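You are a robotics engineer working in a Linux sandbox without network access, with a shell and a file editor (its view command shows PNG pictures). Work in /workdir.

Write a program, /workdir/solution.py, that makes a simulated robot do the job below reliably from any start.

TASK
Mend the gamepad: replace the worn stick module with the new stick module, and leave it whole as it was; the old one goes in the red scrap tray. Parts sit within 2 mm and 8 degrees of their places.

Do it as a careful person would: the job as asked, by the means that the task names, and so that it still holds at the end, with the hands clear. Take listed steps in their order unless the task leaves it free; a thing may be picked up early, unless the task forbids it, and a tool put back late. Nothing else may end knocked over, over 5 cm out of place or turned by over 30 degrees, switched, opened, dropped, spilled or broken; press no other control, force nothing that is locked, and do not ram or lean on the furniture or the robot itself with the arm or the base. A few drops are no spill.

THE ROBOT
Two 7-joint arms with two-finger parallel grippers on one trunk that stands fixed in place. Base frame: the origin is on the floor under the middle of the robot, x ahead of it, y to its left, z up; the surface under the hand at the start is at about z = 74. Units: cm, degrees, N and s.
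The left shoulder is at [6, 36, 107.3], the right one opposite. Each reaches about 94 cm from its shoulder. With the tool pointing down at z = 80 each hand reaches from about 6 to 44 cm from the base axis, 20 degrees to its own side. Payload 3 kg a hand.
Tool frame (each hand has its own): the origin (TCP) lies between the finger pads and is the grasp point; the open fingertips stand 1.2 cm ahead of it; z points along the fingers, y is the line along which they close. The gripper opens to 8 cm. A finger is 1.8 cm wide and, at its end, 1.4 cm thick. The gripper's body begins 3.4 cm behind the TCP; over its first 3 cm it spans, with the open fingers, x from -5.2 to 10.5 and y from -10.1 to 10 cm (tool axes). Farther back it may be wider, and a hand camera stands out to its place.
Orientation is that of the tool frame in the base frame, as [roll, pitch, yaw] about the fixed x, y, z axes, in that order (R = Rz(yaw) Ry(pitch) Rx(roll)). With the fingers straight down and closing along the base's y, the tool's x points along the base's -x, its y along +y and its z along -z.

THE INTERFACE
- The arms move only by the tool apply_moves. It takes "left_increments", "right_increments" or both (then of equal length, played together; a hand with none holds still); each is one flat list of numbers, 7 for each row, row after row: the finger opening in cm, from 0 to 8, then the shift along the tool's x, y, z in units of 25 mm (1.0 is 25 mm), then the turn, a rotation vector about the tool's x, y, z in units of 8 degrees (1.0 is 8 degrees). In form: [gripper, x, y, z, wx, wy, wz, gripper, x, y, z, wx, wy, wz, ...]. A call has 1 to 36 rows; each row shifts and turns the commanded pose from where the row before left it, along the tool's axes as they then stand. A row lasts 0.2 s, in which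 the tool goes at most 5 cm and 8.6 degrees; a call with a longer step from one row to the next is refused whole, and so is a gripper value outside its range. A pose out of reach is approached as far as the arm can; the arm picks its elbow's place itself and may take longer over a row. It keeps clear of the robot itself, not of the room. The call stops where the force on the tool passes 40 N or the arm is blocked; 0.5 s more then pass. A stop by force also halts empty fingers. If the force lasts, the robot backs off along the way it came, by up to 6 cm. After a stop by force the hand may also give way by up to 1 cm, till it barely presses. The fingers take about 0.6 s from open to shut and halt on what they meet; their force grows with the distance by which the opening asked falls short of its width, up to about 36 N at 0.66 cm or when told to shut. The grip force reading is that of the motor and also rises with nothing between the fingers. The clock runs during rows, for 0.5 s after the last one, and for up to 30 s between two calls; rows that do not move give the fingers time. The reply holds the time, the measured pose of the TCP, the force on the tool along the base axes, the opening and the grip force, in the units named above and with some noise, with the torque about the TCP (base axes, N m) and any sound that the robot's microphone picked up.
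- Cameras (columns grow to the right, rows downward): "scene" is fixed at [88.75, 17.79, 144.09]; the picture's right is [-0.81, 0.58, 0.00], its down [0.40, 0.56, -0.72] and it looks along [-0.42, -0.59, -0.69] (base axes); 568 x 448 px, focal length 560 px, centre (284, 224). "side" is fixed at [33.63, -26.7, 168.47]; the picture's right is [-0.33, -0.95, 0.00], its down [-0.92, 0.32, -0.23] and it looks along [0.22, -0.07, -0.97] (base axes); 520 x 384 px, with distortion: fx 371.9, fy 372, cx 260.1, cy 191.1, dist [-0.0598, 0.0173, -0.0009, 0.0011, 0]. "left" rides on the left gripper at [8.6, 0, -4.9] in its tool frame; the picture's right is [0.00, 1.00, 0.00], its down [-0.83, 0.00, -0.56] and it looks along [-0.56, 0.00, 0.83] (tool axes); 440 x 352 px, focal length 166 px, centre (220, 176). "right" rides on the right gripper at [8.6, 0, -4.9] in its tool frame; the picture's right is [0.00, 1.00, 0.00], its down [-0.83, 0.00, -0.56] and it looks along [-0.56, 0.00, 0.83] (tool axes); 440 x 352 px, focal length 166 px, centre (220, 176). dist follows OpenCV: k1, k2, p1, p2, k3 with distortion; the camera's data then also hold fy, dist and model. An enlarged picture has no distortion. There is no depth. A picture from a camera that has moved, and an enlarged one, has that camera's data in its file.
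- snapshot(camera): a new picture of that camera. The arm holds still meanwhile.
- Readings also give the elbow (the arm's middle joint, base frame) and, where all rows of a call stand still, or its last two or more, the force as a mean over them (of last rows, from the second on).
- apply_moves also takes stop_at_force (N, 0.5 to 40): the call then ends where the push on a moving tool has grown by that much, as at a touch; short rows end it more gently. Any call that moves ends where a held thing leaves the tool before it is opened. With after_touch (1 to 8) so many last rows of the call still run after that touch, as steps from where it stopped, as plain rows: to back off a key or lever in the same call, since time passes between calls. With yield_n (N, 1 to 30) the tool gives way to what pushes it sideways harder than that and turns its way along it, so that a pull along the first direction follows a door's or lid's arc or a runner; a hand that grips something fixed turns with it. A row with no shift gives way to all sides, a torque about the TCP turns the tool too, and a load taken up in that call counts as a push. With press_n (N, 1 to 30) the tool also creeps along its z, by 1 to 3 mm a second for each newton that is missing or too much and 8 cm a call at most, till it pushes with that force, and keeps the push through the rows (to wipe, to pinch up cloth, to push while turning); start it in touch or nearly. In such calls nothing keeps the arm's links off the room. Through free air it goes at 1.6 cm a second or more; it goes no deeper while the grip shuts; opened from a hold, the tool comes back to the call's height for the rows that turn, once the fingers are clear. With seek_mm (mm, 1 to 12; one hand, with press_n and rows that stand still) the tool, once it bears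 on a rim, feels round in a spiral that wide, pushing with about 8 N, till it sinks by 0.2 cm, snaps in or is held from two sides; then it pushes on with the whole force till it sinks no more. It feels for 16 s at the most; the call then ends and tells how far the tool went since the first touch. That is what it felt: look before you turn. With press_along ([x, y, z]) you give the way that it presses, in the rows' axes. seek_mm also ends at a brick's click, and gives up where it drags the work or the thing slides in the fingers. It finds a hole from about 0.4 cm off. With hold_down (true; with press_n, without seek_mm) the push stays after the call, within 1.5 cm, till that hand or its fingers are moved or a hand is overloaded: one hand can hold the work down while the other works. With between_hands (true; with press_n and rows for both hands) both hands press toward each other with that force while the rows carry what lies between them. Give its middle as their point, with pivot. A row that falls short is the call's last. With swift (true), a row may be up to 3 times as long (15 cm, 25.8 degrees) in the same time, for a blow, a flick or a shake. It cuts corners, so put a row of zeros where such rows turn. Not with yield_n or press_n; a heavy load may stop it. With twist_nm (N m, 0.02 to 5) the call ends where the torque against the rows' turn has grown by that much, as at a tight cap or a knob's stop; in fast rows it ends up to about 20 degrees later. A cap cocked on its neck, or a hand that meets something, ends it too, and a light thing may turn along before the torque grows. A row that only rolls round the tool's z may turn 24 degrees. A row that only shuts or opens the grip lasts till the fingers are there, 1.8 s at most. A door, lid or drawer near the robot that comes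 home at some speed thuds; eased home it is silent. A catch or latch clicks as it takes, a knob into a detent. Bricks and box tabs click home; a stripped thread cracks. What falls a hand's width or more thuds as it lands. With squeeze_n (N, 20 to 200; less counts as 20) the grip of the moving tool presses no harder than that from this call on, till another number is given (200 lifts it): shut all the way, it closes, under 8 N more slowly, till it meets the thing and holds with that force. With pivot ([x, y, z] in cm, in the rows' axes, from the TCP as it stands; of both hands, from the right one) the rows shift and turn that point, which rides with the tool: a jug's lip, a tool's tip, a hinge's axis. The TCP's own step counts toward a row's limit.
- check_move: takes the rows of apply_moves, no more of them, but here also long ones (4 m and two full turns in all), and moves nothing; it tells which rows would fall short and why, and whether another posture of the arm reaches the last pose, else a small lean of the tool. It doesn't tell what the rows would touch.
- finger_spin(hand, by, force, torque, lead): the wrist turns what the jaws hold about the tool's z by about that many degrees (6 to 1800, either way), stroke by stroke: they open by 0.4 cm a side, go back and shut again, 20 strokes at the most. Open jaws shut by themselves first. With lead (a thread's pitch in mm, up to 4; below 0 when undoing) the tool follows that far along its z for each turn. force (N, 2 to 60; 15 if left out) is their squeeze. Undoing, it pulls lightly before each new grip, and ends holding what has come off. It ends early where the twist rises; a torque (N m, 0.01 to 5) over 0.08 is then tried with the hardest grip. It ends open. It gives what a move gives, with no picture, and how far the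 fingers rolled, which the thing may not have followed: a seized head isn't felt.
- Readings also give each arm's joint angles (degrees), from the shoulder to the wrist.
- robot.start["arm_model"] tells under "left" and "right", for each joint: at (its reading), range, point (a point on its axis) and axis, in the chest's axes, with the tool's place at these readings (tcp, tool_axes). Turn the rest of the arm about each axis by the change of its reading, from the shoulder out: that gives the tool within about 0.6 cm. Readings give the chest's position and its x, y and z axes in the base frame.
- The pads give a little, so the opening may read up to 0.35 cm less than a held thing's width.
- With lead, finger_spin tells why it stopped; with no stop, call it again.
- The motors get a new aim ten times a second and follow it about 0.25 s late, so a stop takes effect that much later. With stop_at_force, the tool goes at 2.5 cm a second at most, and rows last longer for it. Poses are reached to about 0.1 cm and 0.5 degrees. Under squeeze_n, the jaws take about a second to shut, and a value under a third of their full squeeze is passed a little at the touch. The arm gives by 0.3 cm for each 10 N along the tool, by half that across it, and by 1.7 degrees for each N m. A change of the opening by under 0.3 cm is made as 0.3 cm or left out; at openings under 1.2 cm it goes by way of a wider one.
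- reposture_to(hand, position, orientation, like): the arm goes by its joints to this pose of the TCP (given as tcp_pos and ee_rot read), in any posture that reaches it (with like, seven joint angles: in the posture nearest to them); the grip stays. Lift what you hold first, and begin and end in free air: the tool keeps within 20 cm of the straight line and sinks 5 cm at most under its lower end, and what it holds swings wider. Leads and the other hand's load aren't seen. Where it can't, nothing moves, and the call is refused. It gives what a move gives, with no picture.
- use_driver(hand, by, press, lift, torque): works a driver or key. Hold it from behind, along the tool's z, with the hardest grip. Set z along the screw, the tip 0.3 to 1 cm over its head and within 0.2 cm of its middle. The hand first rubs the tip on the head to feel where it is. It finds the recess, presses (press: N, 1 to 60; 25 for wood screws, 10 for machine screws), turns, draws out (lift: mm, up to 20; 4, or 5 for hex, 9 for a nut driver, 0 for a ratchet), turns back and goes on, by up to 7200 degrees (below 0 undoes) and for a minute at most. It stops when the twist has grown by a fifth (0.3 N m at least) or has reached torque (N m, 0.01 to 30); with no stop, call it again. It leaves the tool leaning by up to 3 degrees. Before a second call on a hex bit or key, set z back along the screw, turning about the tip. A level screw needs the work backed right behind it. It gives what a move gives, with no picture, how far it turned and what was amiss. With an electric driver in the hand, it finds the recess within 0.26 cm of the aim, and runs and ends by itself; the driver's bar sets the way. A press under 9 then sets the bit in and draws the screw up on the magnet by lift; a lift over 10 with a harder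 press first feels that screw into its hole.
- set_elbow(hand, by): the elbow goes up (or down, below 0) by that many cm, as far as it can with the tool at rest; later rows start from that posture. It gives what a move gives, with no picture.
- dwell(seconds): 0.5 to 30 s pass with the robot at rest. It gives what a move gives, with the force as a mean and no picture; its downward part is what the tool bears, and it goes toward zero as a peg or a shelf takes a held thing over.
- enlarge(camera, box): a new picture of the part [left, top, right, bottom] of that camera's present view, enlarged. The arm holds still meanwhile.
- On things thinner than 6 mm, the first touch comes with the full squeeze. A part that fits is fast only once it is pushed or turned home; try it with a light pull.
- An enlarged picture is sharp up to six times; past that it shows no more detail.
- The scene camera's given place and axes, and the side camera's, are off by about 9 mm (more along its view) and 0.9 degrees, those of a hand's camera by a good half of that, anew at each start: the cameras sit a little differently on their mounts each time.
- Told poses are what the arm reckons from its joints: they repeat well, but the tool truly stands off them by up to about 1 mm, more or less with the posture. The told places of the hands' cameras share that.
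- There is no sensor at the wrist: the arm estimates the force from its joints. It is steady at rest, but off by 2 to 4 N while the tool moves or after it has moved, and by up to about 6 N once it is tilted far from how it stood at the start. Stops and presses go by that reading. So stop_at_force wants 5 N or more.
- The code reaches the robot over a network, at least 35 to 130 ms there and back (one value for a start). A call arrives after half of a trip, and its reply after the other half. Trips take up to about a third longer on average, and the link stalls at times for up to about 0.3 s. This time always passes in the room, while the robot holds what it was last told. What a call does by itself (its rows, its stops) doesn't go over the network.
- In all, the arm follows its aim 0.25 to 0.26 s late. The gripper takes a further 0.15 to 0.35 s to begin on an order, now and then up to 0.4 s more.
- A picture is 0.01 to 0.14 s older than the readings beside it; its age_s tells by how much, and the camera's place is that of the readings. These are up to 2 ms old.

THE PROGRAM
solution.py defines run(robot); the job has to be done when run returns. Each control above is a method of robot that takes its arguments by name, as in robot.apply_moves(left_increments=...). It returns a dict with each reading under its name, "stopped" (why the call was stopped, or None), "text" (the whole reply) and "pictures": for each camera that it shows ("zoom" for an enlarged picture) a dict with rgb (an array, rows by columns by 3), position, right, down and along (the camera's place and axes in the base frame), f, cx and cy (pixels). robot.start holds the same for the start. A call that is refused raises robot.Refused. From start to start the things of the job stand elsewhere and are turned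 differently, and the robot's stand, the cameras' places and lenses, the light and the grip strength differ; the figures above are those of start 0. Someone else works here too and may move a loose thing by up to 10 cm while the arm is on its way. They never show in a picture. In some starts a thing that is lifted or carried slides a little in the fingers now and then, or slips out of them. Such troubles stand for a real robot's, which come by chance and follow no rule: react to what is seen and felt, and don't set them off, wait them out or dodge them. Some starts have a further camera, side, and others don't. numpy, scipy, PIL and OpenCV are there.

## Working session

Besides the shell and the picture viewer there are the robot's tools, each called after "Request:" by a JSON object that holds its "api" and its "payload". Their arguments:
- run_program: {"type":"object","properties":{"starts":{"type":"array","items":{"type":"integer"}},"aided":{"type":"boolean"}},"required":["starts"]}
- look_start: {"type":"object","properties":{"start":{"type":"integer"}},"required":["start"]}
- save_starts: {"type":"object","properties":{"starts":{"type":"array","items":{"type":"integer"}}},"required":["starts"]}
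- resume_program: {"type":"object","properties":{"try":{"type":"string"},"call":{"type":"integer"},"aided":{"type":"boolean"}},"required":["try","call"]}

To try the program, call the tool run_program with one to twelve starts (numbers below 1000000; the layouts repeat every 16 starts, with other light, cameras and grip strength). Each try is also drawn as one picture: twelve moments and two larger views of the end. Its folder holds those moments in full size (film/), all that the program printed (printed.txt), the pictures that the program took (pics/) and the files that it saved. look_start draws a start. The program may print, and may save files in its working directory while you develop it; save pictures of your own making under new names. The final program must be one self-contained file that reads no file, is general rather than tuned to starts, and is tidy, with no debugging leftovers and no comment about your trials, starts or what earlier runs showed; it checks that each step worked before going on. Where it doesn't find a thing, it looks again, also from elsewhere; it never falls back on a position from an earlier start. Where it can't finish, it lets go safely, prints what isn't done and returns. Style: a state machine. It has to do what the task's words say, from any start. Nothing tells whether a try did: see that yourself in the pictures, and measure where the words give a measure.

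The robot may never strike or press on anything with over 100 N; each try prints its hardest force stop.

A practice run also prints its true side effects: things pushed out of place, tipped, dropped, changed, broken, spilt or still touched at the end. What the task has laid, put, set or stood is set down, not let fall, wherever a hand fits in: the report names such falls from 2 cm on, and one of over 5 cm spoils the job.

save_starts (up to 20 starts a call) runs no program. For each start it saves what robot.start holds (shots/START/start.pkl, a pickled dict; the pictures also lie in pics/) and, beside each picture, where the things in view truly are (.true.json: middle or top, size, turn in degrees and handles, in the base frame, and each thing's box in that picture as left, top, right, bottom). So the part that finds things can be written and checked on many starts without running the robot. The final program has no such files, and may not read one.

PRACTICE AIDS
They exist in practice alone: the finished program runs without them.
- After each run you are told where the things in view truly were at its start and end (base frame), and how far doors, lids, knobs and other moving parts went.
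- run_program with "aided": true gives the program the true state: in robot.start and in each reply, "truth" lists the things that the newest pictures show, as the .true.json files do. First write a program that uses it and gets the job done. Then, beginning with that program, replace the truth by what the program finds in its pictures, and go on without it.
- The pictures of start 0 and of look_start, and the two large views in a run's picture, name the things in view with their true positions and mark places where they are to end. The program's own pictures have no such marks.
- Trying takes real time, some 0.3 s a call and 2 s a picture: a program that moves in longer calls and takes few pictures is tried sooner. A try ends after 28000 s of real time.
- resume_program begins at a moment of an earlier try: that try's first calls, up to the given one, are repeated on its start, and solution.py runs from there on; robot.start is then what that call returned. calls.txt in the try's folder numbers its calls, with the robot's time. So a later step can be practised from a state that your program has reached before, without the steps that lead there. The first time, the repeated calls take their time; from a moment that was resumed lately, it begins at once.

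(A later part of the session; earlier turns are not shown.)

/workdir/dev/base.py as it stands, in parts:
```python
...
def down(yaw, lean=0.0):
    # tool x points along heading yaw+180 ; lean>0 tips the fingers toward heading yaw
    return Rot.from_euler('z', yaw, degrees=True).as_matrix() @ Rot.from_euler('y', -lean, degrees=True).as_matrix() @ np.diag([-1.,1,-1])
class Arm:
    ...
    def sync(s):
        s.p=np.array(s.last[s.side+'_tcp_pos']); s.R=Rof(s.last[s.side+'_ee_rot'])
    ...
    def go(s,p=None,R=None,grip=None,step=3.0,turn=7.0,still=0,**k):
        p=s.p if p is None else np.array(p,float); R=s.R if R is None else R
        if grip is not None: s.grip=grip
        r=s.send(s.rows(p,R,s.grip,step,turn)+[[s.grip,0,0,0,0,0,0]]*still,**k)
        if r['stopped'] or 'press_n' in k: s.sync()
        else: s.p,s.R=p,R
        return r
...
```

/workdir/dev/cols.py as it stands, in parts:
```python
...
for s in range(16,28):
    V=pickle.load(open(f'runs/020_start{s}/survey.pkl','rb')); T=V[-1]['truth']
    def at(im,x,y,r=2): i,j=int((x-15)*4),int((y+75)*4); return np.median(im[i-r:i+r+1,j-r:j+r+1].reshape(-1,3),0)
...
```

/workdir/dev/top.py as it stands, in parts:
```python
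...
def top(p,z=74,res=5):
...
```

View /tmp/m.png

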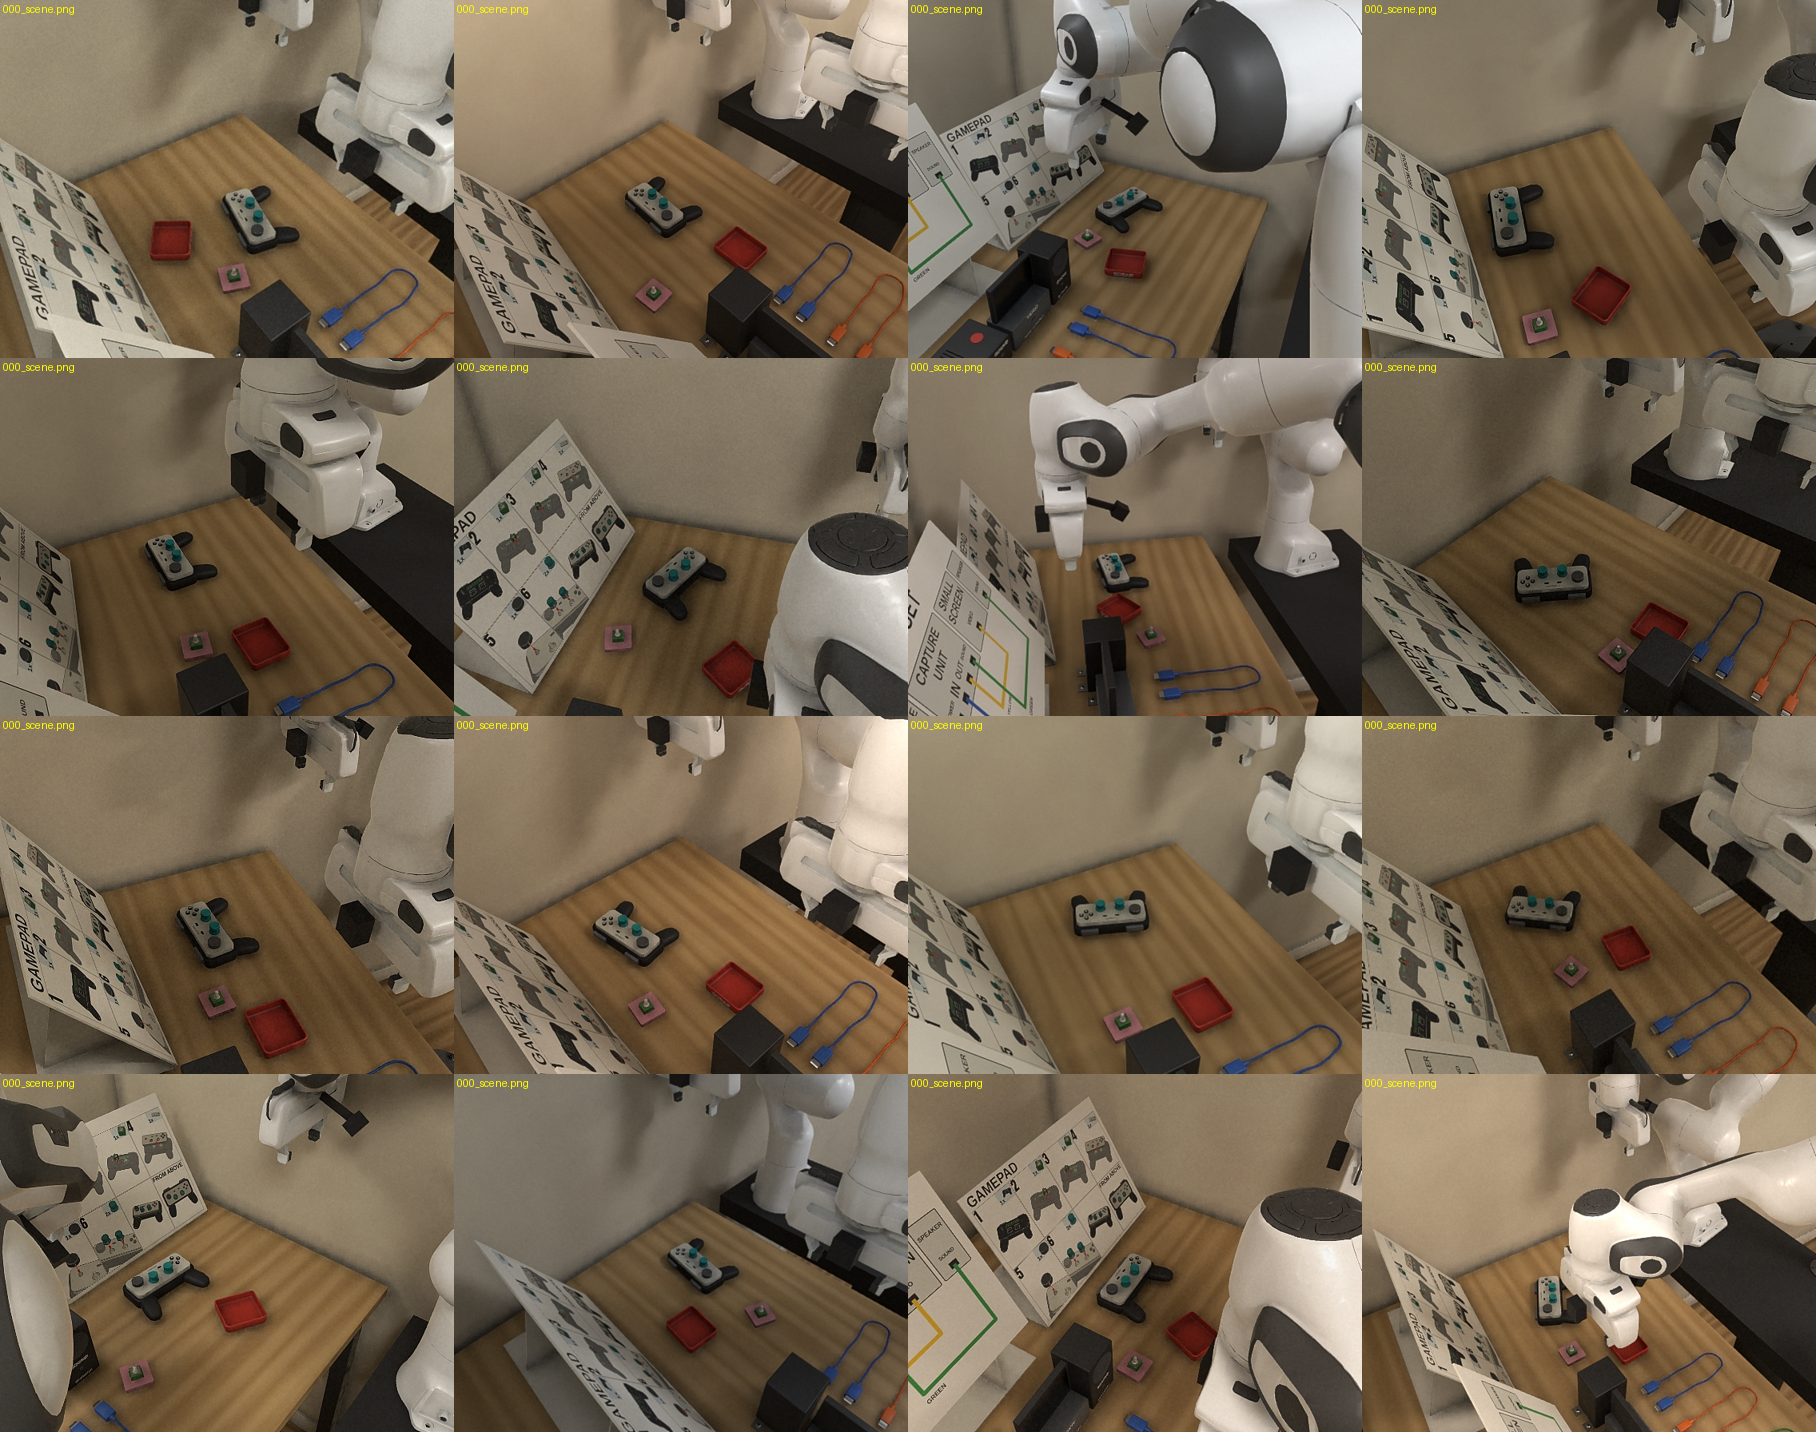

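```bash
cd /workdir; cat > dev/lay.py <<'E'
import json,glob,numpy as np
def lay(i):
    T={}
    for f in glob.glob(f'shots/{i}/pics/*.true.json')+glob.glob(f'shots/{i+16}/pics/*.true.json'):
        d=json.load(open(f)); d=d if isinstance(d,list) else d.get('things',d)
        for t in d:
            if 'centre' in t: T.setdefault(t['name'],t)
    return T
if __name__=='__main__':
  for i in range(16):
    T=lay(i)
    f=lambda n:(T[n]['centre'][:2],T[n].get('yaw')) if n in T else None
    print(i,'pad',f('faceplate'),'hold',f('pink parts holder'),'tray',f('red scrap tray'),'blue',f('blue lead'))
  print(sorted({k for i in range(16) for k in lay(i)}))
E
python dev/lay.py; cat dev/top.py | head -40
```

```text
0 pad ([50.5, -27.1], -104.0) hold ([60.9, -18.2], -112.0) tray None blue ([41.2, 0.0], None)
1 pad ([59.9, -29.6], -93.0) hold ([74.2, -14.2], -85.0) tray ([55.0, -9.5], -90.0) blue ([46.2, 5.0], None)
2 pad ([62.3, -32.5], -108.0) hold ([64.2, -17.3], -109.0) tray ([52.0, -13.0], -164.0) blue ([41.2, 5.0], None)
3 pad ([69.4, -40.7], -100.0) hold ([71.1, -18.0], -96.0) tray ([59.5, -19.1], 31.0) blue ([51.2, 0.0], None)
4 pad ([51.1, -36.5], -90.0) hold ([55.1, -14.4], -103.0) tray ([45.0, -9.5], -90.0) blue ([36.2, 5.0], None)
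5 pad ([70.6, -42.3], -117.0) hold None tray ([56.0, -24.2], -126.0) blue ([51.2, 0.0], None)
6 pad ([52.8, -35.4], -84.0) hold ([47.8, -9.2], -75.0) tray ([53.4, -19.7], 125.0) blue ([36.2, 5.0], None)
7 pad ([61.7, -37.2], -46.0) hold ([66.5, -18.1], -96.0) tray ([57.4, -15.4], -88.0) blue ([46.2, -5.0], None)
8 pad ([62.9, -32.8], -85.0) hold ([66.6, -17.9], -88.0) tray ([60.0, -9.5], -90.0) blue ([51.2, 5.0], None)
9 pad ([55.6, -44.0], -80.0) hold None tray ([48.2, -21.3], 93.0) blue ([36.2, -5.0], None)
10 pad ([69.7, -40.5], -21.0) hold ([78.5, -17.3], -90.0) tray ([65.0, -14.5], -90.0) blue ([56.2, 0.0], None)
11 pad ([63.9, -31.4], -39.0) hold ([65.4, -15.4], -74.0) tray ([53.2, -14.4], -97.0) blue ([46.2, 5.0], None)
12 pad ([61.3, -24.3], -97.0) hold ([48.1, -5.4], -119.0) tray ([42.9, -28.2], 59.0) blue ([36.2, 5.0], None)
13 pad ([44.2, -34.0], -98.0) hold ([44.3, -15.0], -115.0) tray ([57.4, -23.0], -97.0) blue ([36.2, 5.0], None)
14 pad ([74.4, -28.4], -89.0) hold None tray ([56.4, -23.2], -21.0) blue ([46.2, 0.0], None)
15 pad ([53.4, -31.4], -117.0) hold ([57.0, -14.7], -91.0) tray ([45.0, -9.5], -90.0) blue ([36.2, 5.0], None)
['blue lead', 'blue plug', 'direction disc', 'faceplate', 'gamepad leaflet', 'gamepad shell', 'green lead', 'green plug', 'orange lead', 'orange plug', 'pink parts holder', 'red scrap tray', 'stick module', 'thumb cap', 'wiring chart']
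import pickle,numpy as np,cv2,json,glob
def top(p,z=74,res=5):
    xs=np.arange(100,20,-1/res); ys=np.arange(15,-75,-1/res)
    X,Y=np.meshgrid(xs,ys,indexing='ij'); P=np.stack([X,Y,np.full_like(X,z)],-1)-p['position']
    a=P@p['along']; x=P@p['right']/a; y=P@p['down']/a
    if 'dist' in p:
        k1,k2,p1,p2,k3=p['dist']; r=x*x+y*y; g=1+k1*r+k2*r*r
        x,y=x*g+2*p1*x*y+p2*(r+2*x*x),y*g+p1*(r+2*y*y)+2*p2*x*y
    im=cv2.remap(p['rgb'],(p['cx']+p['f']*x-.5).astype('f4'),(p['cy']+p['f']*y-.5).astype('f4'),cv2.INTER_LINEAR)
    im[a<0]=0
    for v in range(30,100,10): cv2.putText(im,str(v),(0,int((100-v)*res)+4),0,0.35,(255,255,0)); cv2.line(im,(15,int((100-v)*res)),(25,int((100-v)*res)),(255,255,0))
    for v in range(-70,15,10): cv2.putText(im,str(v),(int((15-v)*res)-10,395),0,0.35,(255,255,0))
    return im
if __name__=='__main__':
    ims=[]
    for i in range(16):
        d=pickle.load(open(f'shots/{i}/start.pkl','rb')); im=top(d['pictures']['side']); cv2.putText(im,str(i),(420,20),0,0.6,(255,255,0)); ims.append(im)
    M=np.vstack([np.hstack(ims[k*4:k*4+4]) for k in range(4)])
    cv2.imwrite('/tmp/a.png',M[...,::-1])
```

```bash
cd /workdir; python - <<'E'
import sys; sys.path.insert(0,'dev')
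from top import *
ims=[]
for s in range(16,28):
    V=pickle.load(open(f'runs/020_start{s}/survey.pkl','rb'))
    im=top(V[2]) if 0 else None
    acc=[top(V[k]) for k in (0,2,4)]
    im=np.hstack(acc); cv2.putText(im,str(s),(420,20),0,0.6,(255,255,0)); ims.append(im)
M=np.vstack([np.hstack(ims[k*1:k*1+1]) for k in (1,5,10,11)])
cv2.imwrite('/tmp/a.png',M[...,::-1])
print(V[0].keys(), V[0]['rgb'].shape, V[0]['f'])
E
```

```text
dict_keys(['position', 'right', 'down', 'along', 'f', 'cx', 'cy', 'age_s', 'rgb', 'tag', 'tcp', 'rot', 'joints', 'truth']) (352, 440, 3) 166.3
```

View /tmp/a.png

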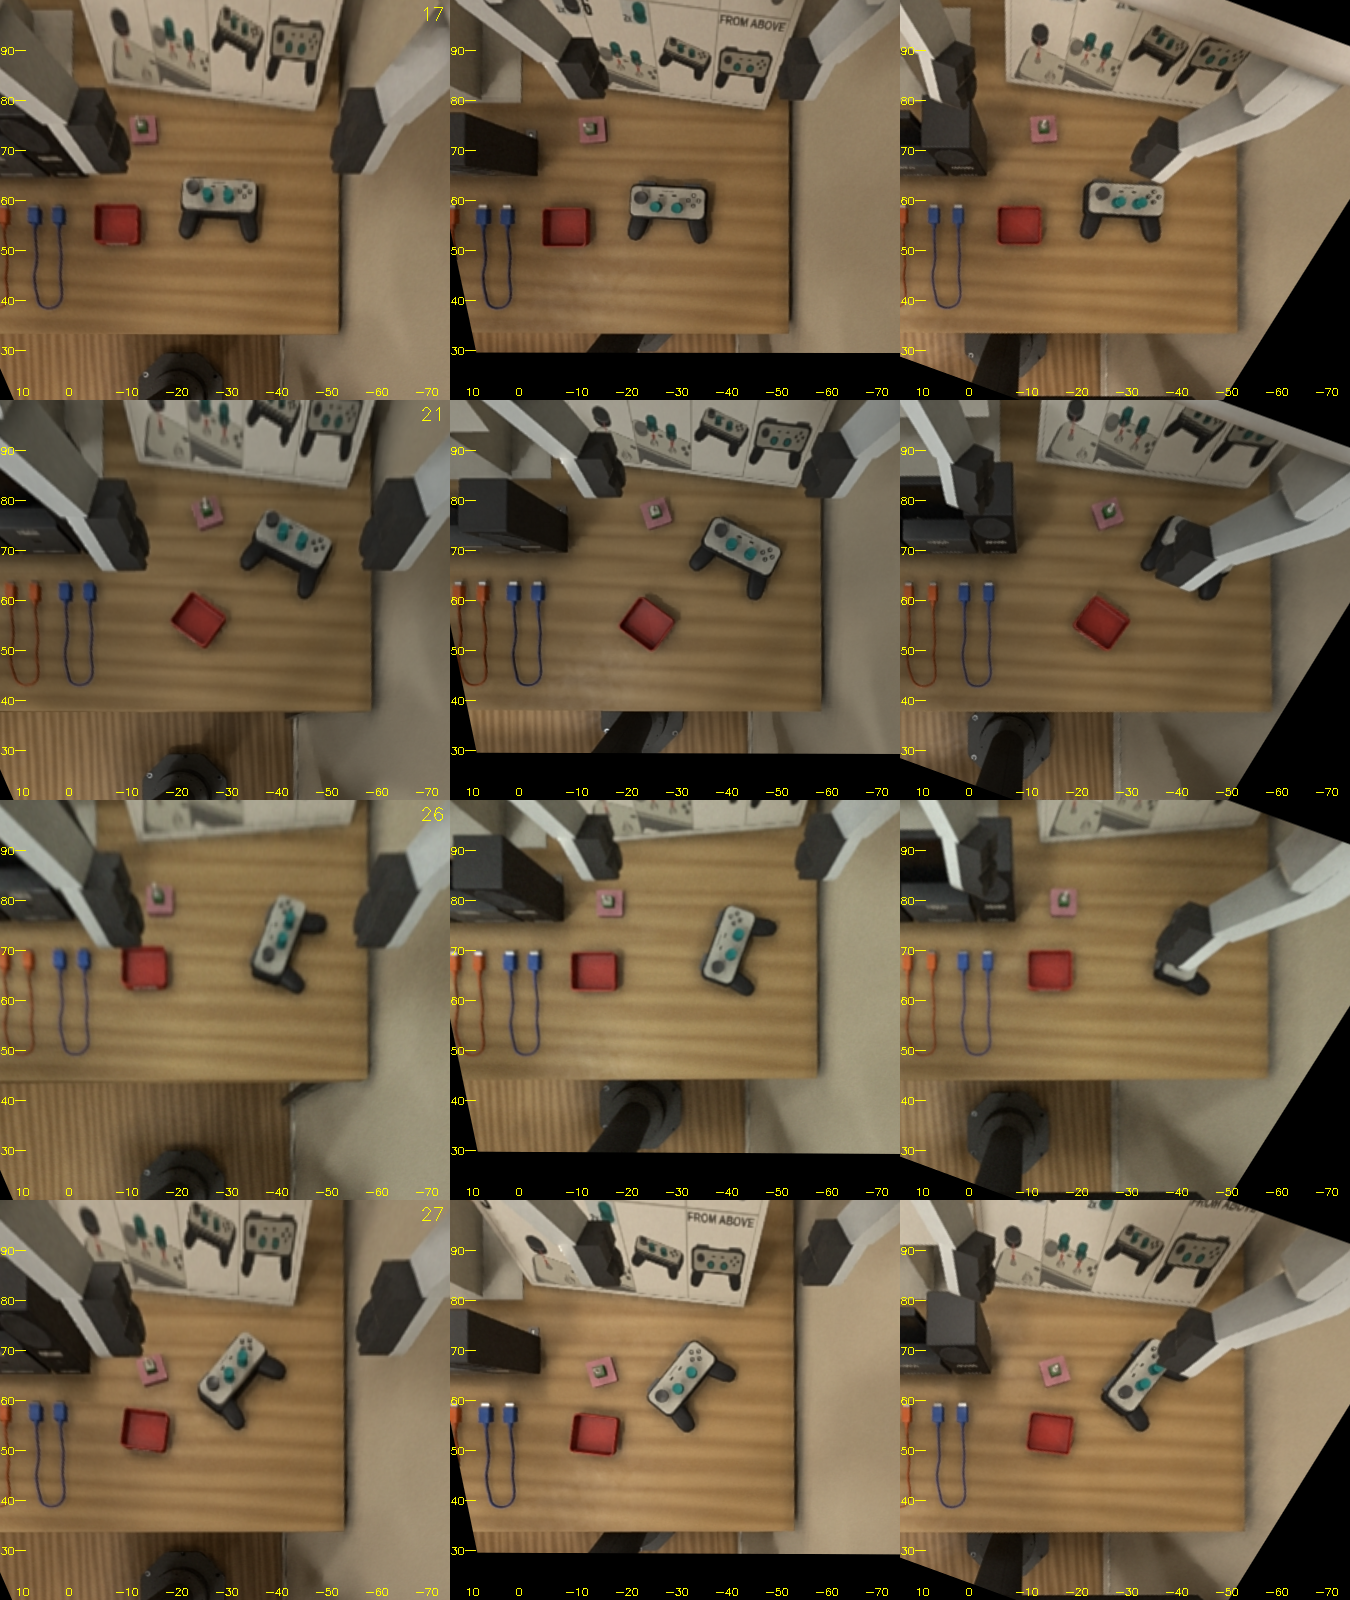

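```bash
cd /workdir; cat dev/base.py > solution.py; cat >> solution.py <<'E'
import re
def run(robot):
    A=Arm(robot,'right'); L=Arm(robot,'left')
    def RZ(a): return Rot.from_euler('z',a,degrees=True).as_matrix()
    L.go([45,0,108])
    A.go([42,-44,112],down(60))
    def margin(P,R,dirn):
        rows=A.rows(P+dirn*8+[0,0,8],R,4,step=30,turn=40)
        n=len(rows); rows.append([4,*(R.T@[0,0,-8]/2.5),0,0,0]); n+=1
        rows+=[[4,*(R.T@(-dirn)*.5/2.5),0,0,0]]*30
        r=robot.check_move(right_increments=[float(v) for row in rows for v in row])
        if 'every row' in r['text']: return '>7'
        k=int(re.search(r'row (\d+)',r['text']).group(1))
        return ('%.1f'%((k-n-1)*.5-8) if k>n else 'pre')+('' if 'other arm' in r['text'] else '?')
    for O in ([45,-28,82.],[36,-22,82.],[54,-32,82.]):
      O=np.array(O)
      for psi in (-90,-115,-140):
        for al,lean in ((0,20),(25,20),(50,20)):
            r=L.go(O+RZ(psi)@[-6.1,-5.9,3.3],down(psi+al,lean),still=1)
            err=np.linalg.norm(L.pos-L.p)
            out=[]
            for nm,p,a in (('plate',[0,0,3.6],0),('mod',[-1.9,-.9,3.5],0),('d0',[-4.8,.6,4.5],0),('d25',[-4.8,.6,4.5],25),('d50',[-4.8,.6,4.5],50)):
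                out.append(nm+' '+margin(O+RZ(psi)@p,down(psi+180+a),RZ(psi+a)@[1,0,0]))
            print(O[:2],psi,al,lean,'err %.1f'%err,r['stopped'] or '',' '.join(out))
            if err>.5 or r['stopped']: L.sync()
E
```

```text
(no output)
```

Request:
{"api": "run_program", "payload": {"starts": [0]}}

```text
start 0: the program ran to its end; ended at 63 s after 164 calls; force stops 0; side effects: none; picture: runs/024_start0/film.png
truly, at the start (base frame, cm): gamepad shell middle [48.5, -26.6, 75.9], turned -104.0 degrees; stick module middle [60.9, -18.2, 76.0], turned -112.0 degrees; faceplate middle [50.5, -27.1, 76.8], turned -104.0 degrees; thumb cap middle [50.0, -25.0, 78.1], turned -104.0 degrees; thumb cap middle [49.1, -28.7, 78.1], turned -104.0 degrees; direction disc middle [52.2, -22.6, 77.7], turned -104.0 degrees; red scrap tray top [65.8, -31.8, 74.4], turned 56.0 degrees; blue plug middle [52.4, -2.4, 74.6], turned -90.0 degrees; blue plug middle [52.4, 2.4, 74.6], turned -90.0 degrees; blue lead middle [41.2, 0.0, 74.3]; orange plug middle [52.4, 8.6, 74.5], turned -90.0 degrees; orange lead middle [41.2, 11.0, 74.3]; pink parts holder middle [60.9, -18.2, 74.5], turned -112.0 degrees; orange plug middle [52.4, 13.4, 74.5], turned -90.0 degrees; green plug middle [52.7, 19.6, 74.6], turned -90.0 degrees; green lead middle [41.2, 22.0, 74.3]
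truly, at the end (base frame, cm): gamepad shell middle [48.5, -26.6, 75.9], turned -104.0 degrees; stick module middle [60.9, -18.2, 76.0], turned -112.0 degrees; faceplate middle [50.5, -27.1, 76.8], turned -104.0 degrees; thumb cap middle [50.0, -25.0, 78.1], turned -104.0 degrees; thumb cap middle [49.1, -28.7, 78.1], turned -104.0 degrees; direction disc middle [52.2, -22.6, 77.7], turned -104.0 degrees; red scrap tray top [65.8, -31.8, 74.4], turned 56.0 degrees; pink parts holder middle [60.9, -18.2, 74.5], turned -112.0 degrees; red scrap tray middle [65.8, -31.8, 75.0], turned -124.0 degrees; blue plug middle [52.4, -2.4, 74.6], turned -90.0 degrees; blue plug middle [52.4, 2.4, 74.6], turned -90.0 degrees; blue lead middle [41.2, 0.0, 74.3]; gamepad leaflet middle [84.6, -31.9, 87.3], turned -94.0 degrees; orange plug middle [52.4, 8.6, 74.5], turned -90.0 degrees; orange plug middle [52.4, 13.4, 74.5], turned -90.0 degrees; orange lead middle [41.2, 11.0, 74.3]
[ 45. -28.] -90 0 20 err 0.1  plate 4.5 mod 2.0 d0 0.0 d25 0.5 d50 0.5
[ 45. -28.] -90 25 20 err 0.1  plate >7 mod 3.5 d0 3.5 d25 2.0 d50 2.0
[ 45. -28.] -90 50 20 err 0.1  plate 6.5 mod 4.5 d0 2.5 d25 2.0 d50 3.0
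[ 45. -28.] -115 0 20 err 0.0  plate 4.5 mod 2.0 d0 0.0 d25 0.0 d50 0.0
[ 45. -28.] -115 25 20 err 0.1  plate >7 mod 3.5 d0 3.5 d25 2.0 d50 1.5
[ 45. -28.] -115 50 20 err 0.1  plate >7 mod >7 d0 >7 d25 4.0 d50 3.0
[ 45. -28.] -140 0 20 err 0.1  plate 4.5 mod 1.5 d0 0.5 d25 0.5 d50 0.0
[ 45. -28.] -140 25 20 err 0.0  plate >7 mod 3.5 d0 3.5 d25 2.0 d50 1.5
[ 45. -28.] -140 50 20 err 0.1  plate >7 mod >7 d0 >7 d25 3.5 d50 2.5
[ 36. -22.] -90 0 20 err 0.1  plate 5.0 mod 2.0 d0 0.5 d25 0.0 d50 0.5
[ 36. -22.] -90 25 20 err 0.1  plate 5.5 mod 3.5 d0 4.0 d25 2.0 d50 2.0
[ 36. -22.] -90 50 20 err 0.1  plate 3.5 mod 1.5 d0 3.0 d25 4.0 d50 3.0
[ 36. -22.] -115 0 20 err 0.1  plate -4.5 mod 1.5 d0 0.0 d25 -0.5 d50 0.0
[ 36. -22.] -115 25 20 err 0.0  plate -5.5 mod 3.5 d0 3.5 d25 1.5 d50 1.5
[ 36. -22.] -115 50 20 err 0.1  plate -7.0 mod 5.0 d0 5.5 d25 4.0 d50 3.0
[ 36. -22.] -140 0 20 err 0.1  plate pre? mod pre d0 0.0 d25 0.0 d50 0.0
[ 36. -22.] -140 25 20 err 0.1  plate pre? mod pre d0 3.5 d25 1.5 d50 1.5
[ 36. -22.] -140 50 20 err 0.1  plate pre? mod pre d0 >7 d25 3.5 d50 2.0
[ 54. -32.] -90 0 20 err 0.2  plate 4.5 mod 1.5 d0 0.5 d25 0.5 d50 0.5
[ 54. -32.] -90 25 20 err 0.2  plate 6.5 mod 3.0 d0 1.5 d25 2.0 d50 2.0
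[ 54. -32.] -90 50 20 err 0.2  plate 4.0 mod 2.0 d0 -0.5 d25 -0.5 d50 -1.0
[ 54. -32.] -115 0 20 err 0.2  plate 4.5 mod 1.5 d0 0.0 d25 0.0 d50 0.0
[ 54. -32.] -115 25 20 err 0.2  plate 6.5 mod 3.0 d0 3.5 d25 1.5 d50 1.5
[ 54. -32.] -115 50 20 err 0.3  plate >7 mod 6.0 d0 4.0 d25 4.0 d50 3.0
[ 54. -32.] -140 0 20 err 0.2  plate 4.0 mod 1.5 d0 0.0 d25 0.0 d50 0.0
[ 54. -32.] -140 25 20 err 0.2  plate >7 mod 3.0 d0 3.0 d25 2.0 d50 1.5
[ 54. -32.] -140 50 20 err 0.3  plate >7 mod 6.0 d0 >7 d25 4.0 d50 3.0
```

```bash
cd /workdir; python - <<'E'
import pickle,numpy as np,cv2
V=pickle.load(open('runs/018_start0/v_open.pkl','rb')); F=pickle.load(open('runs/017_start0/v_full.pkl','rb'))
print([(p['rgb'].shape[:2],round(p['f']),p['width']) for p in V[:6]])
sel=[V[0],V[3],V[8],V[10],V[13],V[17],F[18],F[20],F[22],F[2],F[9],F[15]]
ims=[cv2.resize(p['rgb'],(480,384),interpolation=cv2.INTER_AREA) for p in sel]
cv2.imwrite('/tmp/a.png',np.vstack([np.hstack(ims[i:i+4]) for i in (0,4,8)])[...,::-1])
for i in range(0,32,1):
    d=pickle.load(open(f'shots/{i}/start.pkl','rb'))
    if i<16 or i in(16,17): print(i,d['left_tcp_pos'],d['left_ee_rot'],d['right_tcp_pos'],d['right_ee_rot'],d['right_elbow'])
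E
```

```text
[((352, 440), 417, 8.0), ((352, 440), 420, 8.0), ((352, 440), 418, 8.0), ((352, 440), 420, 8.0), ((352, 440), 419, 8.0), ((352, 440), 422, 8.0)]
0 [48.25, -5.27, 101.74] [180.0, 0.0, -179.9] [36.75, -42.26, 105.98] [180.0, 0.0, 180.0] [-9.09, -31.91, 136.01]
1 [48.45, 3.07, 107.07] [-179.9, 0.0, 180.0] [36.03, -42.93, 103.8] [180.0, 0.1, 179.9] [-10.51, -40.3, 135.11]
2 [54.75, -3.8, 107.66] [-180.0, 0.0, -179.9] [33.7, -44.71, 103.65] [-180.0, 0.0, -179.9] [-13.3, -41.5, 133.1]
3 [48.26, -5.1, 99.17] [180.0, 0.0, 180.0] [32.0, -45.94, 104.12] [180.0, 0.0, 180.0] [-15.58, -44.41, 130.28]
4 [48.45, -2.24, 108.34] [180.0, 0.0, -179.9] [26.48, -40.67, 109.06] [-179.8, 0.0, -179.8] [-21.29, -40.8, 124.6]
5 [48.33, -4.31, 101.8] [-180.0, 0.0, -180.0] [36.81, -47.3, 100.49] [180.0, -0.1, -179.9] [-4.7, -31.71, 137.8]
6 [63.76, -3.8, 101.81] [180.0, 0.0, -180.0] [26.71, -40.53, 109.06] [179.9, 0.0, -179.9] [-20.98, -41.0, 124.9]
7 [47.81, -8.26, 107.98] [-180.0, 0.0, -179.9] [35.87, -39.07, 103.81] [-179.9, 0.1, -179.8] [-10.81, -39.11, 135.12]
8 [53.09, -0.9, 99.16] [-180.0, 0.0, 180.0] [38.63, -40.53, 100.43] [179.9, 0.0, -180.0] [-5.11, -33.59, 137.89]
9 [48.21, -5.51, 103.45] [180.0, 0.0, -179.9] [37.66, -49.04, 106.38] [180.0, 0.0, 180.0] [-5.52, -31.4, 137.5]
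10 [62.07, -2.32, 106.15] [180.0, 0.0, -180.0] [40.4, -46.14, 102.49] [180.0, 0.0, -179.9] [-2.6, -33.2, 138.7]
11 [48.41, 2.31, 104.87] [-180.0, 0.0, -180.0] [38.63, -40.54, 103.78] [-180.0, 0.0, 179.8] [-6.7, -33.29, 137.19]
12 [59.09, 1.36, 100.04] [-180.0, 0.1, -179.9] [41.72, -42.71, 105.72] [-180.0, 0.0, -179.9] [-3.59, -33.78, 138.41]
13 [48.52, -1.83, 101.87] [-180.0, 0.0, -179.9] [34.08, -44.43, 109.06] [-180.0, 0.0, -180.0] [-12.2, -32.21, 134.2]
14 [40.82, 4.03, 105.01] [-179.9, -0.1, -180.0] [39.49, -45.59, 101.22] [180.0, 0.0, -179.9] [-3.11, -33.21, 138.5]
15 [57.71, -3.45, 98.47] [180.0, 0.0, -179.9] [27.32, -40.07, 109.06] [180.0, -0.1, -179.9] [-20.49, -40.51, 125.8]
16 [63.28, 0.07, 101.72] [180.0, 0.0, -180.0] [39.92, -48.69, 105.5] [180.0, 0.2, -179.9] [-3.19, -32.2, 138.4]
17 [48.38, -3.36, 98.3] [180.0, 0.0, 180.0] [35.62, -44.48, 109.07] [-180.0, 0.0, -179.9] [-10.4, -32.09, 135.19]
```

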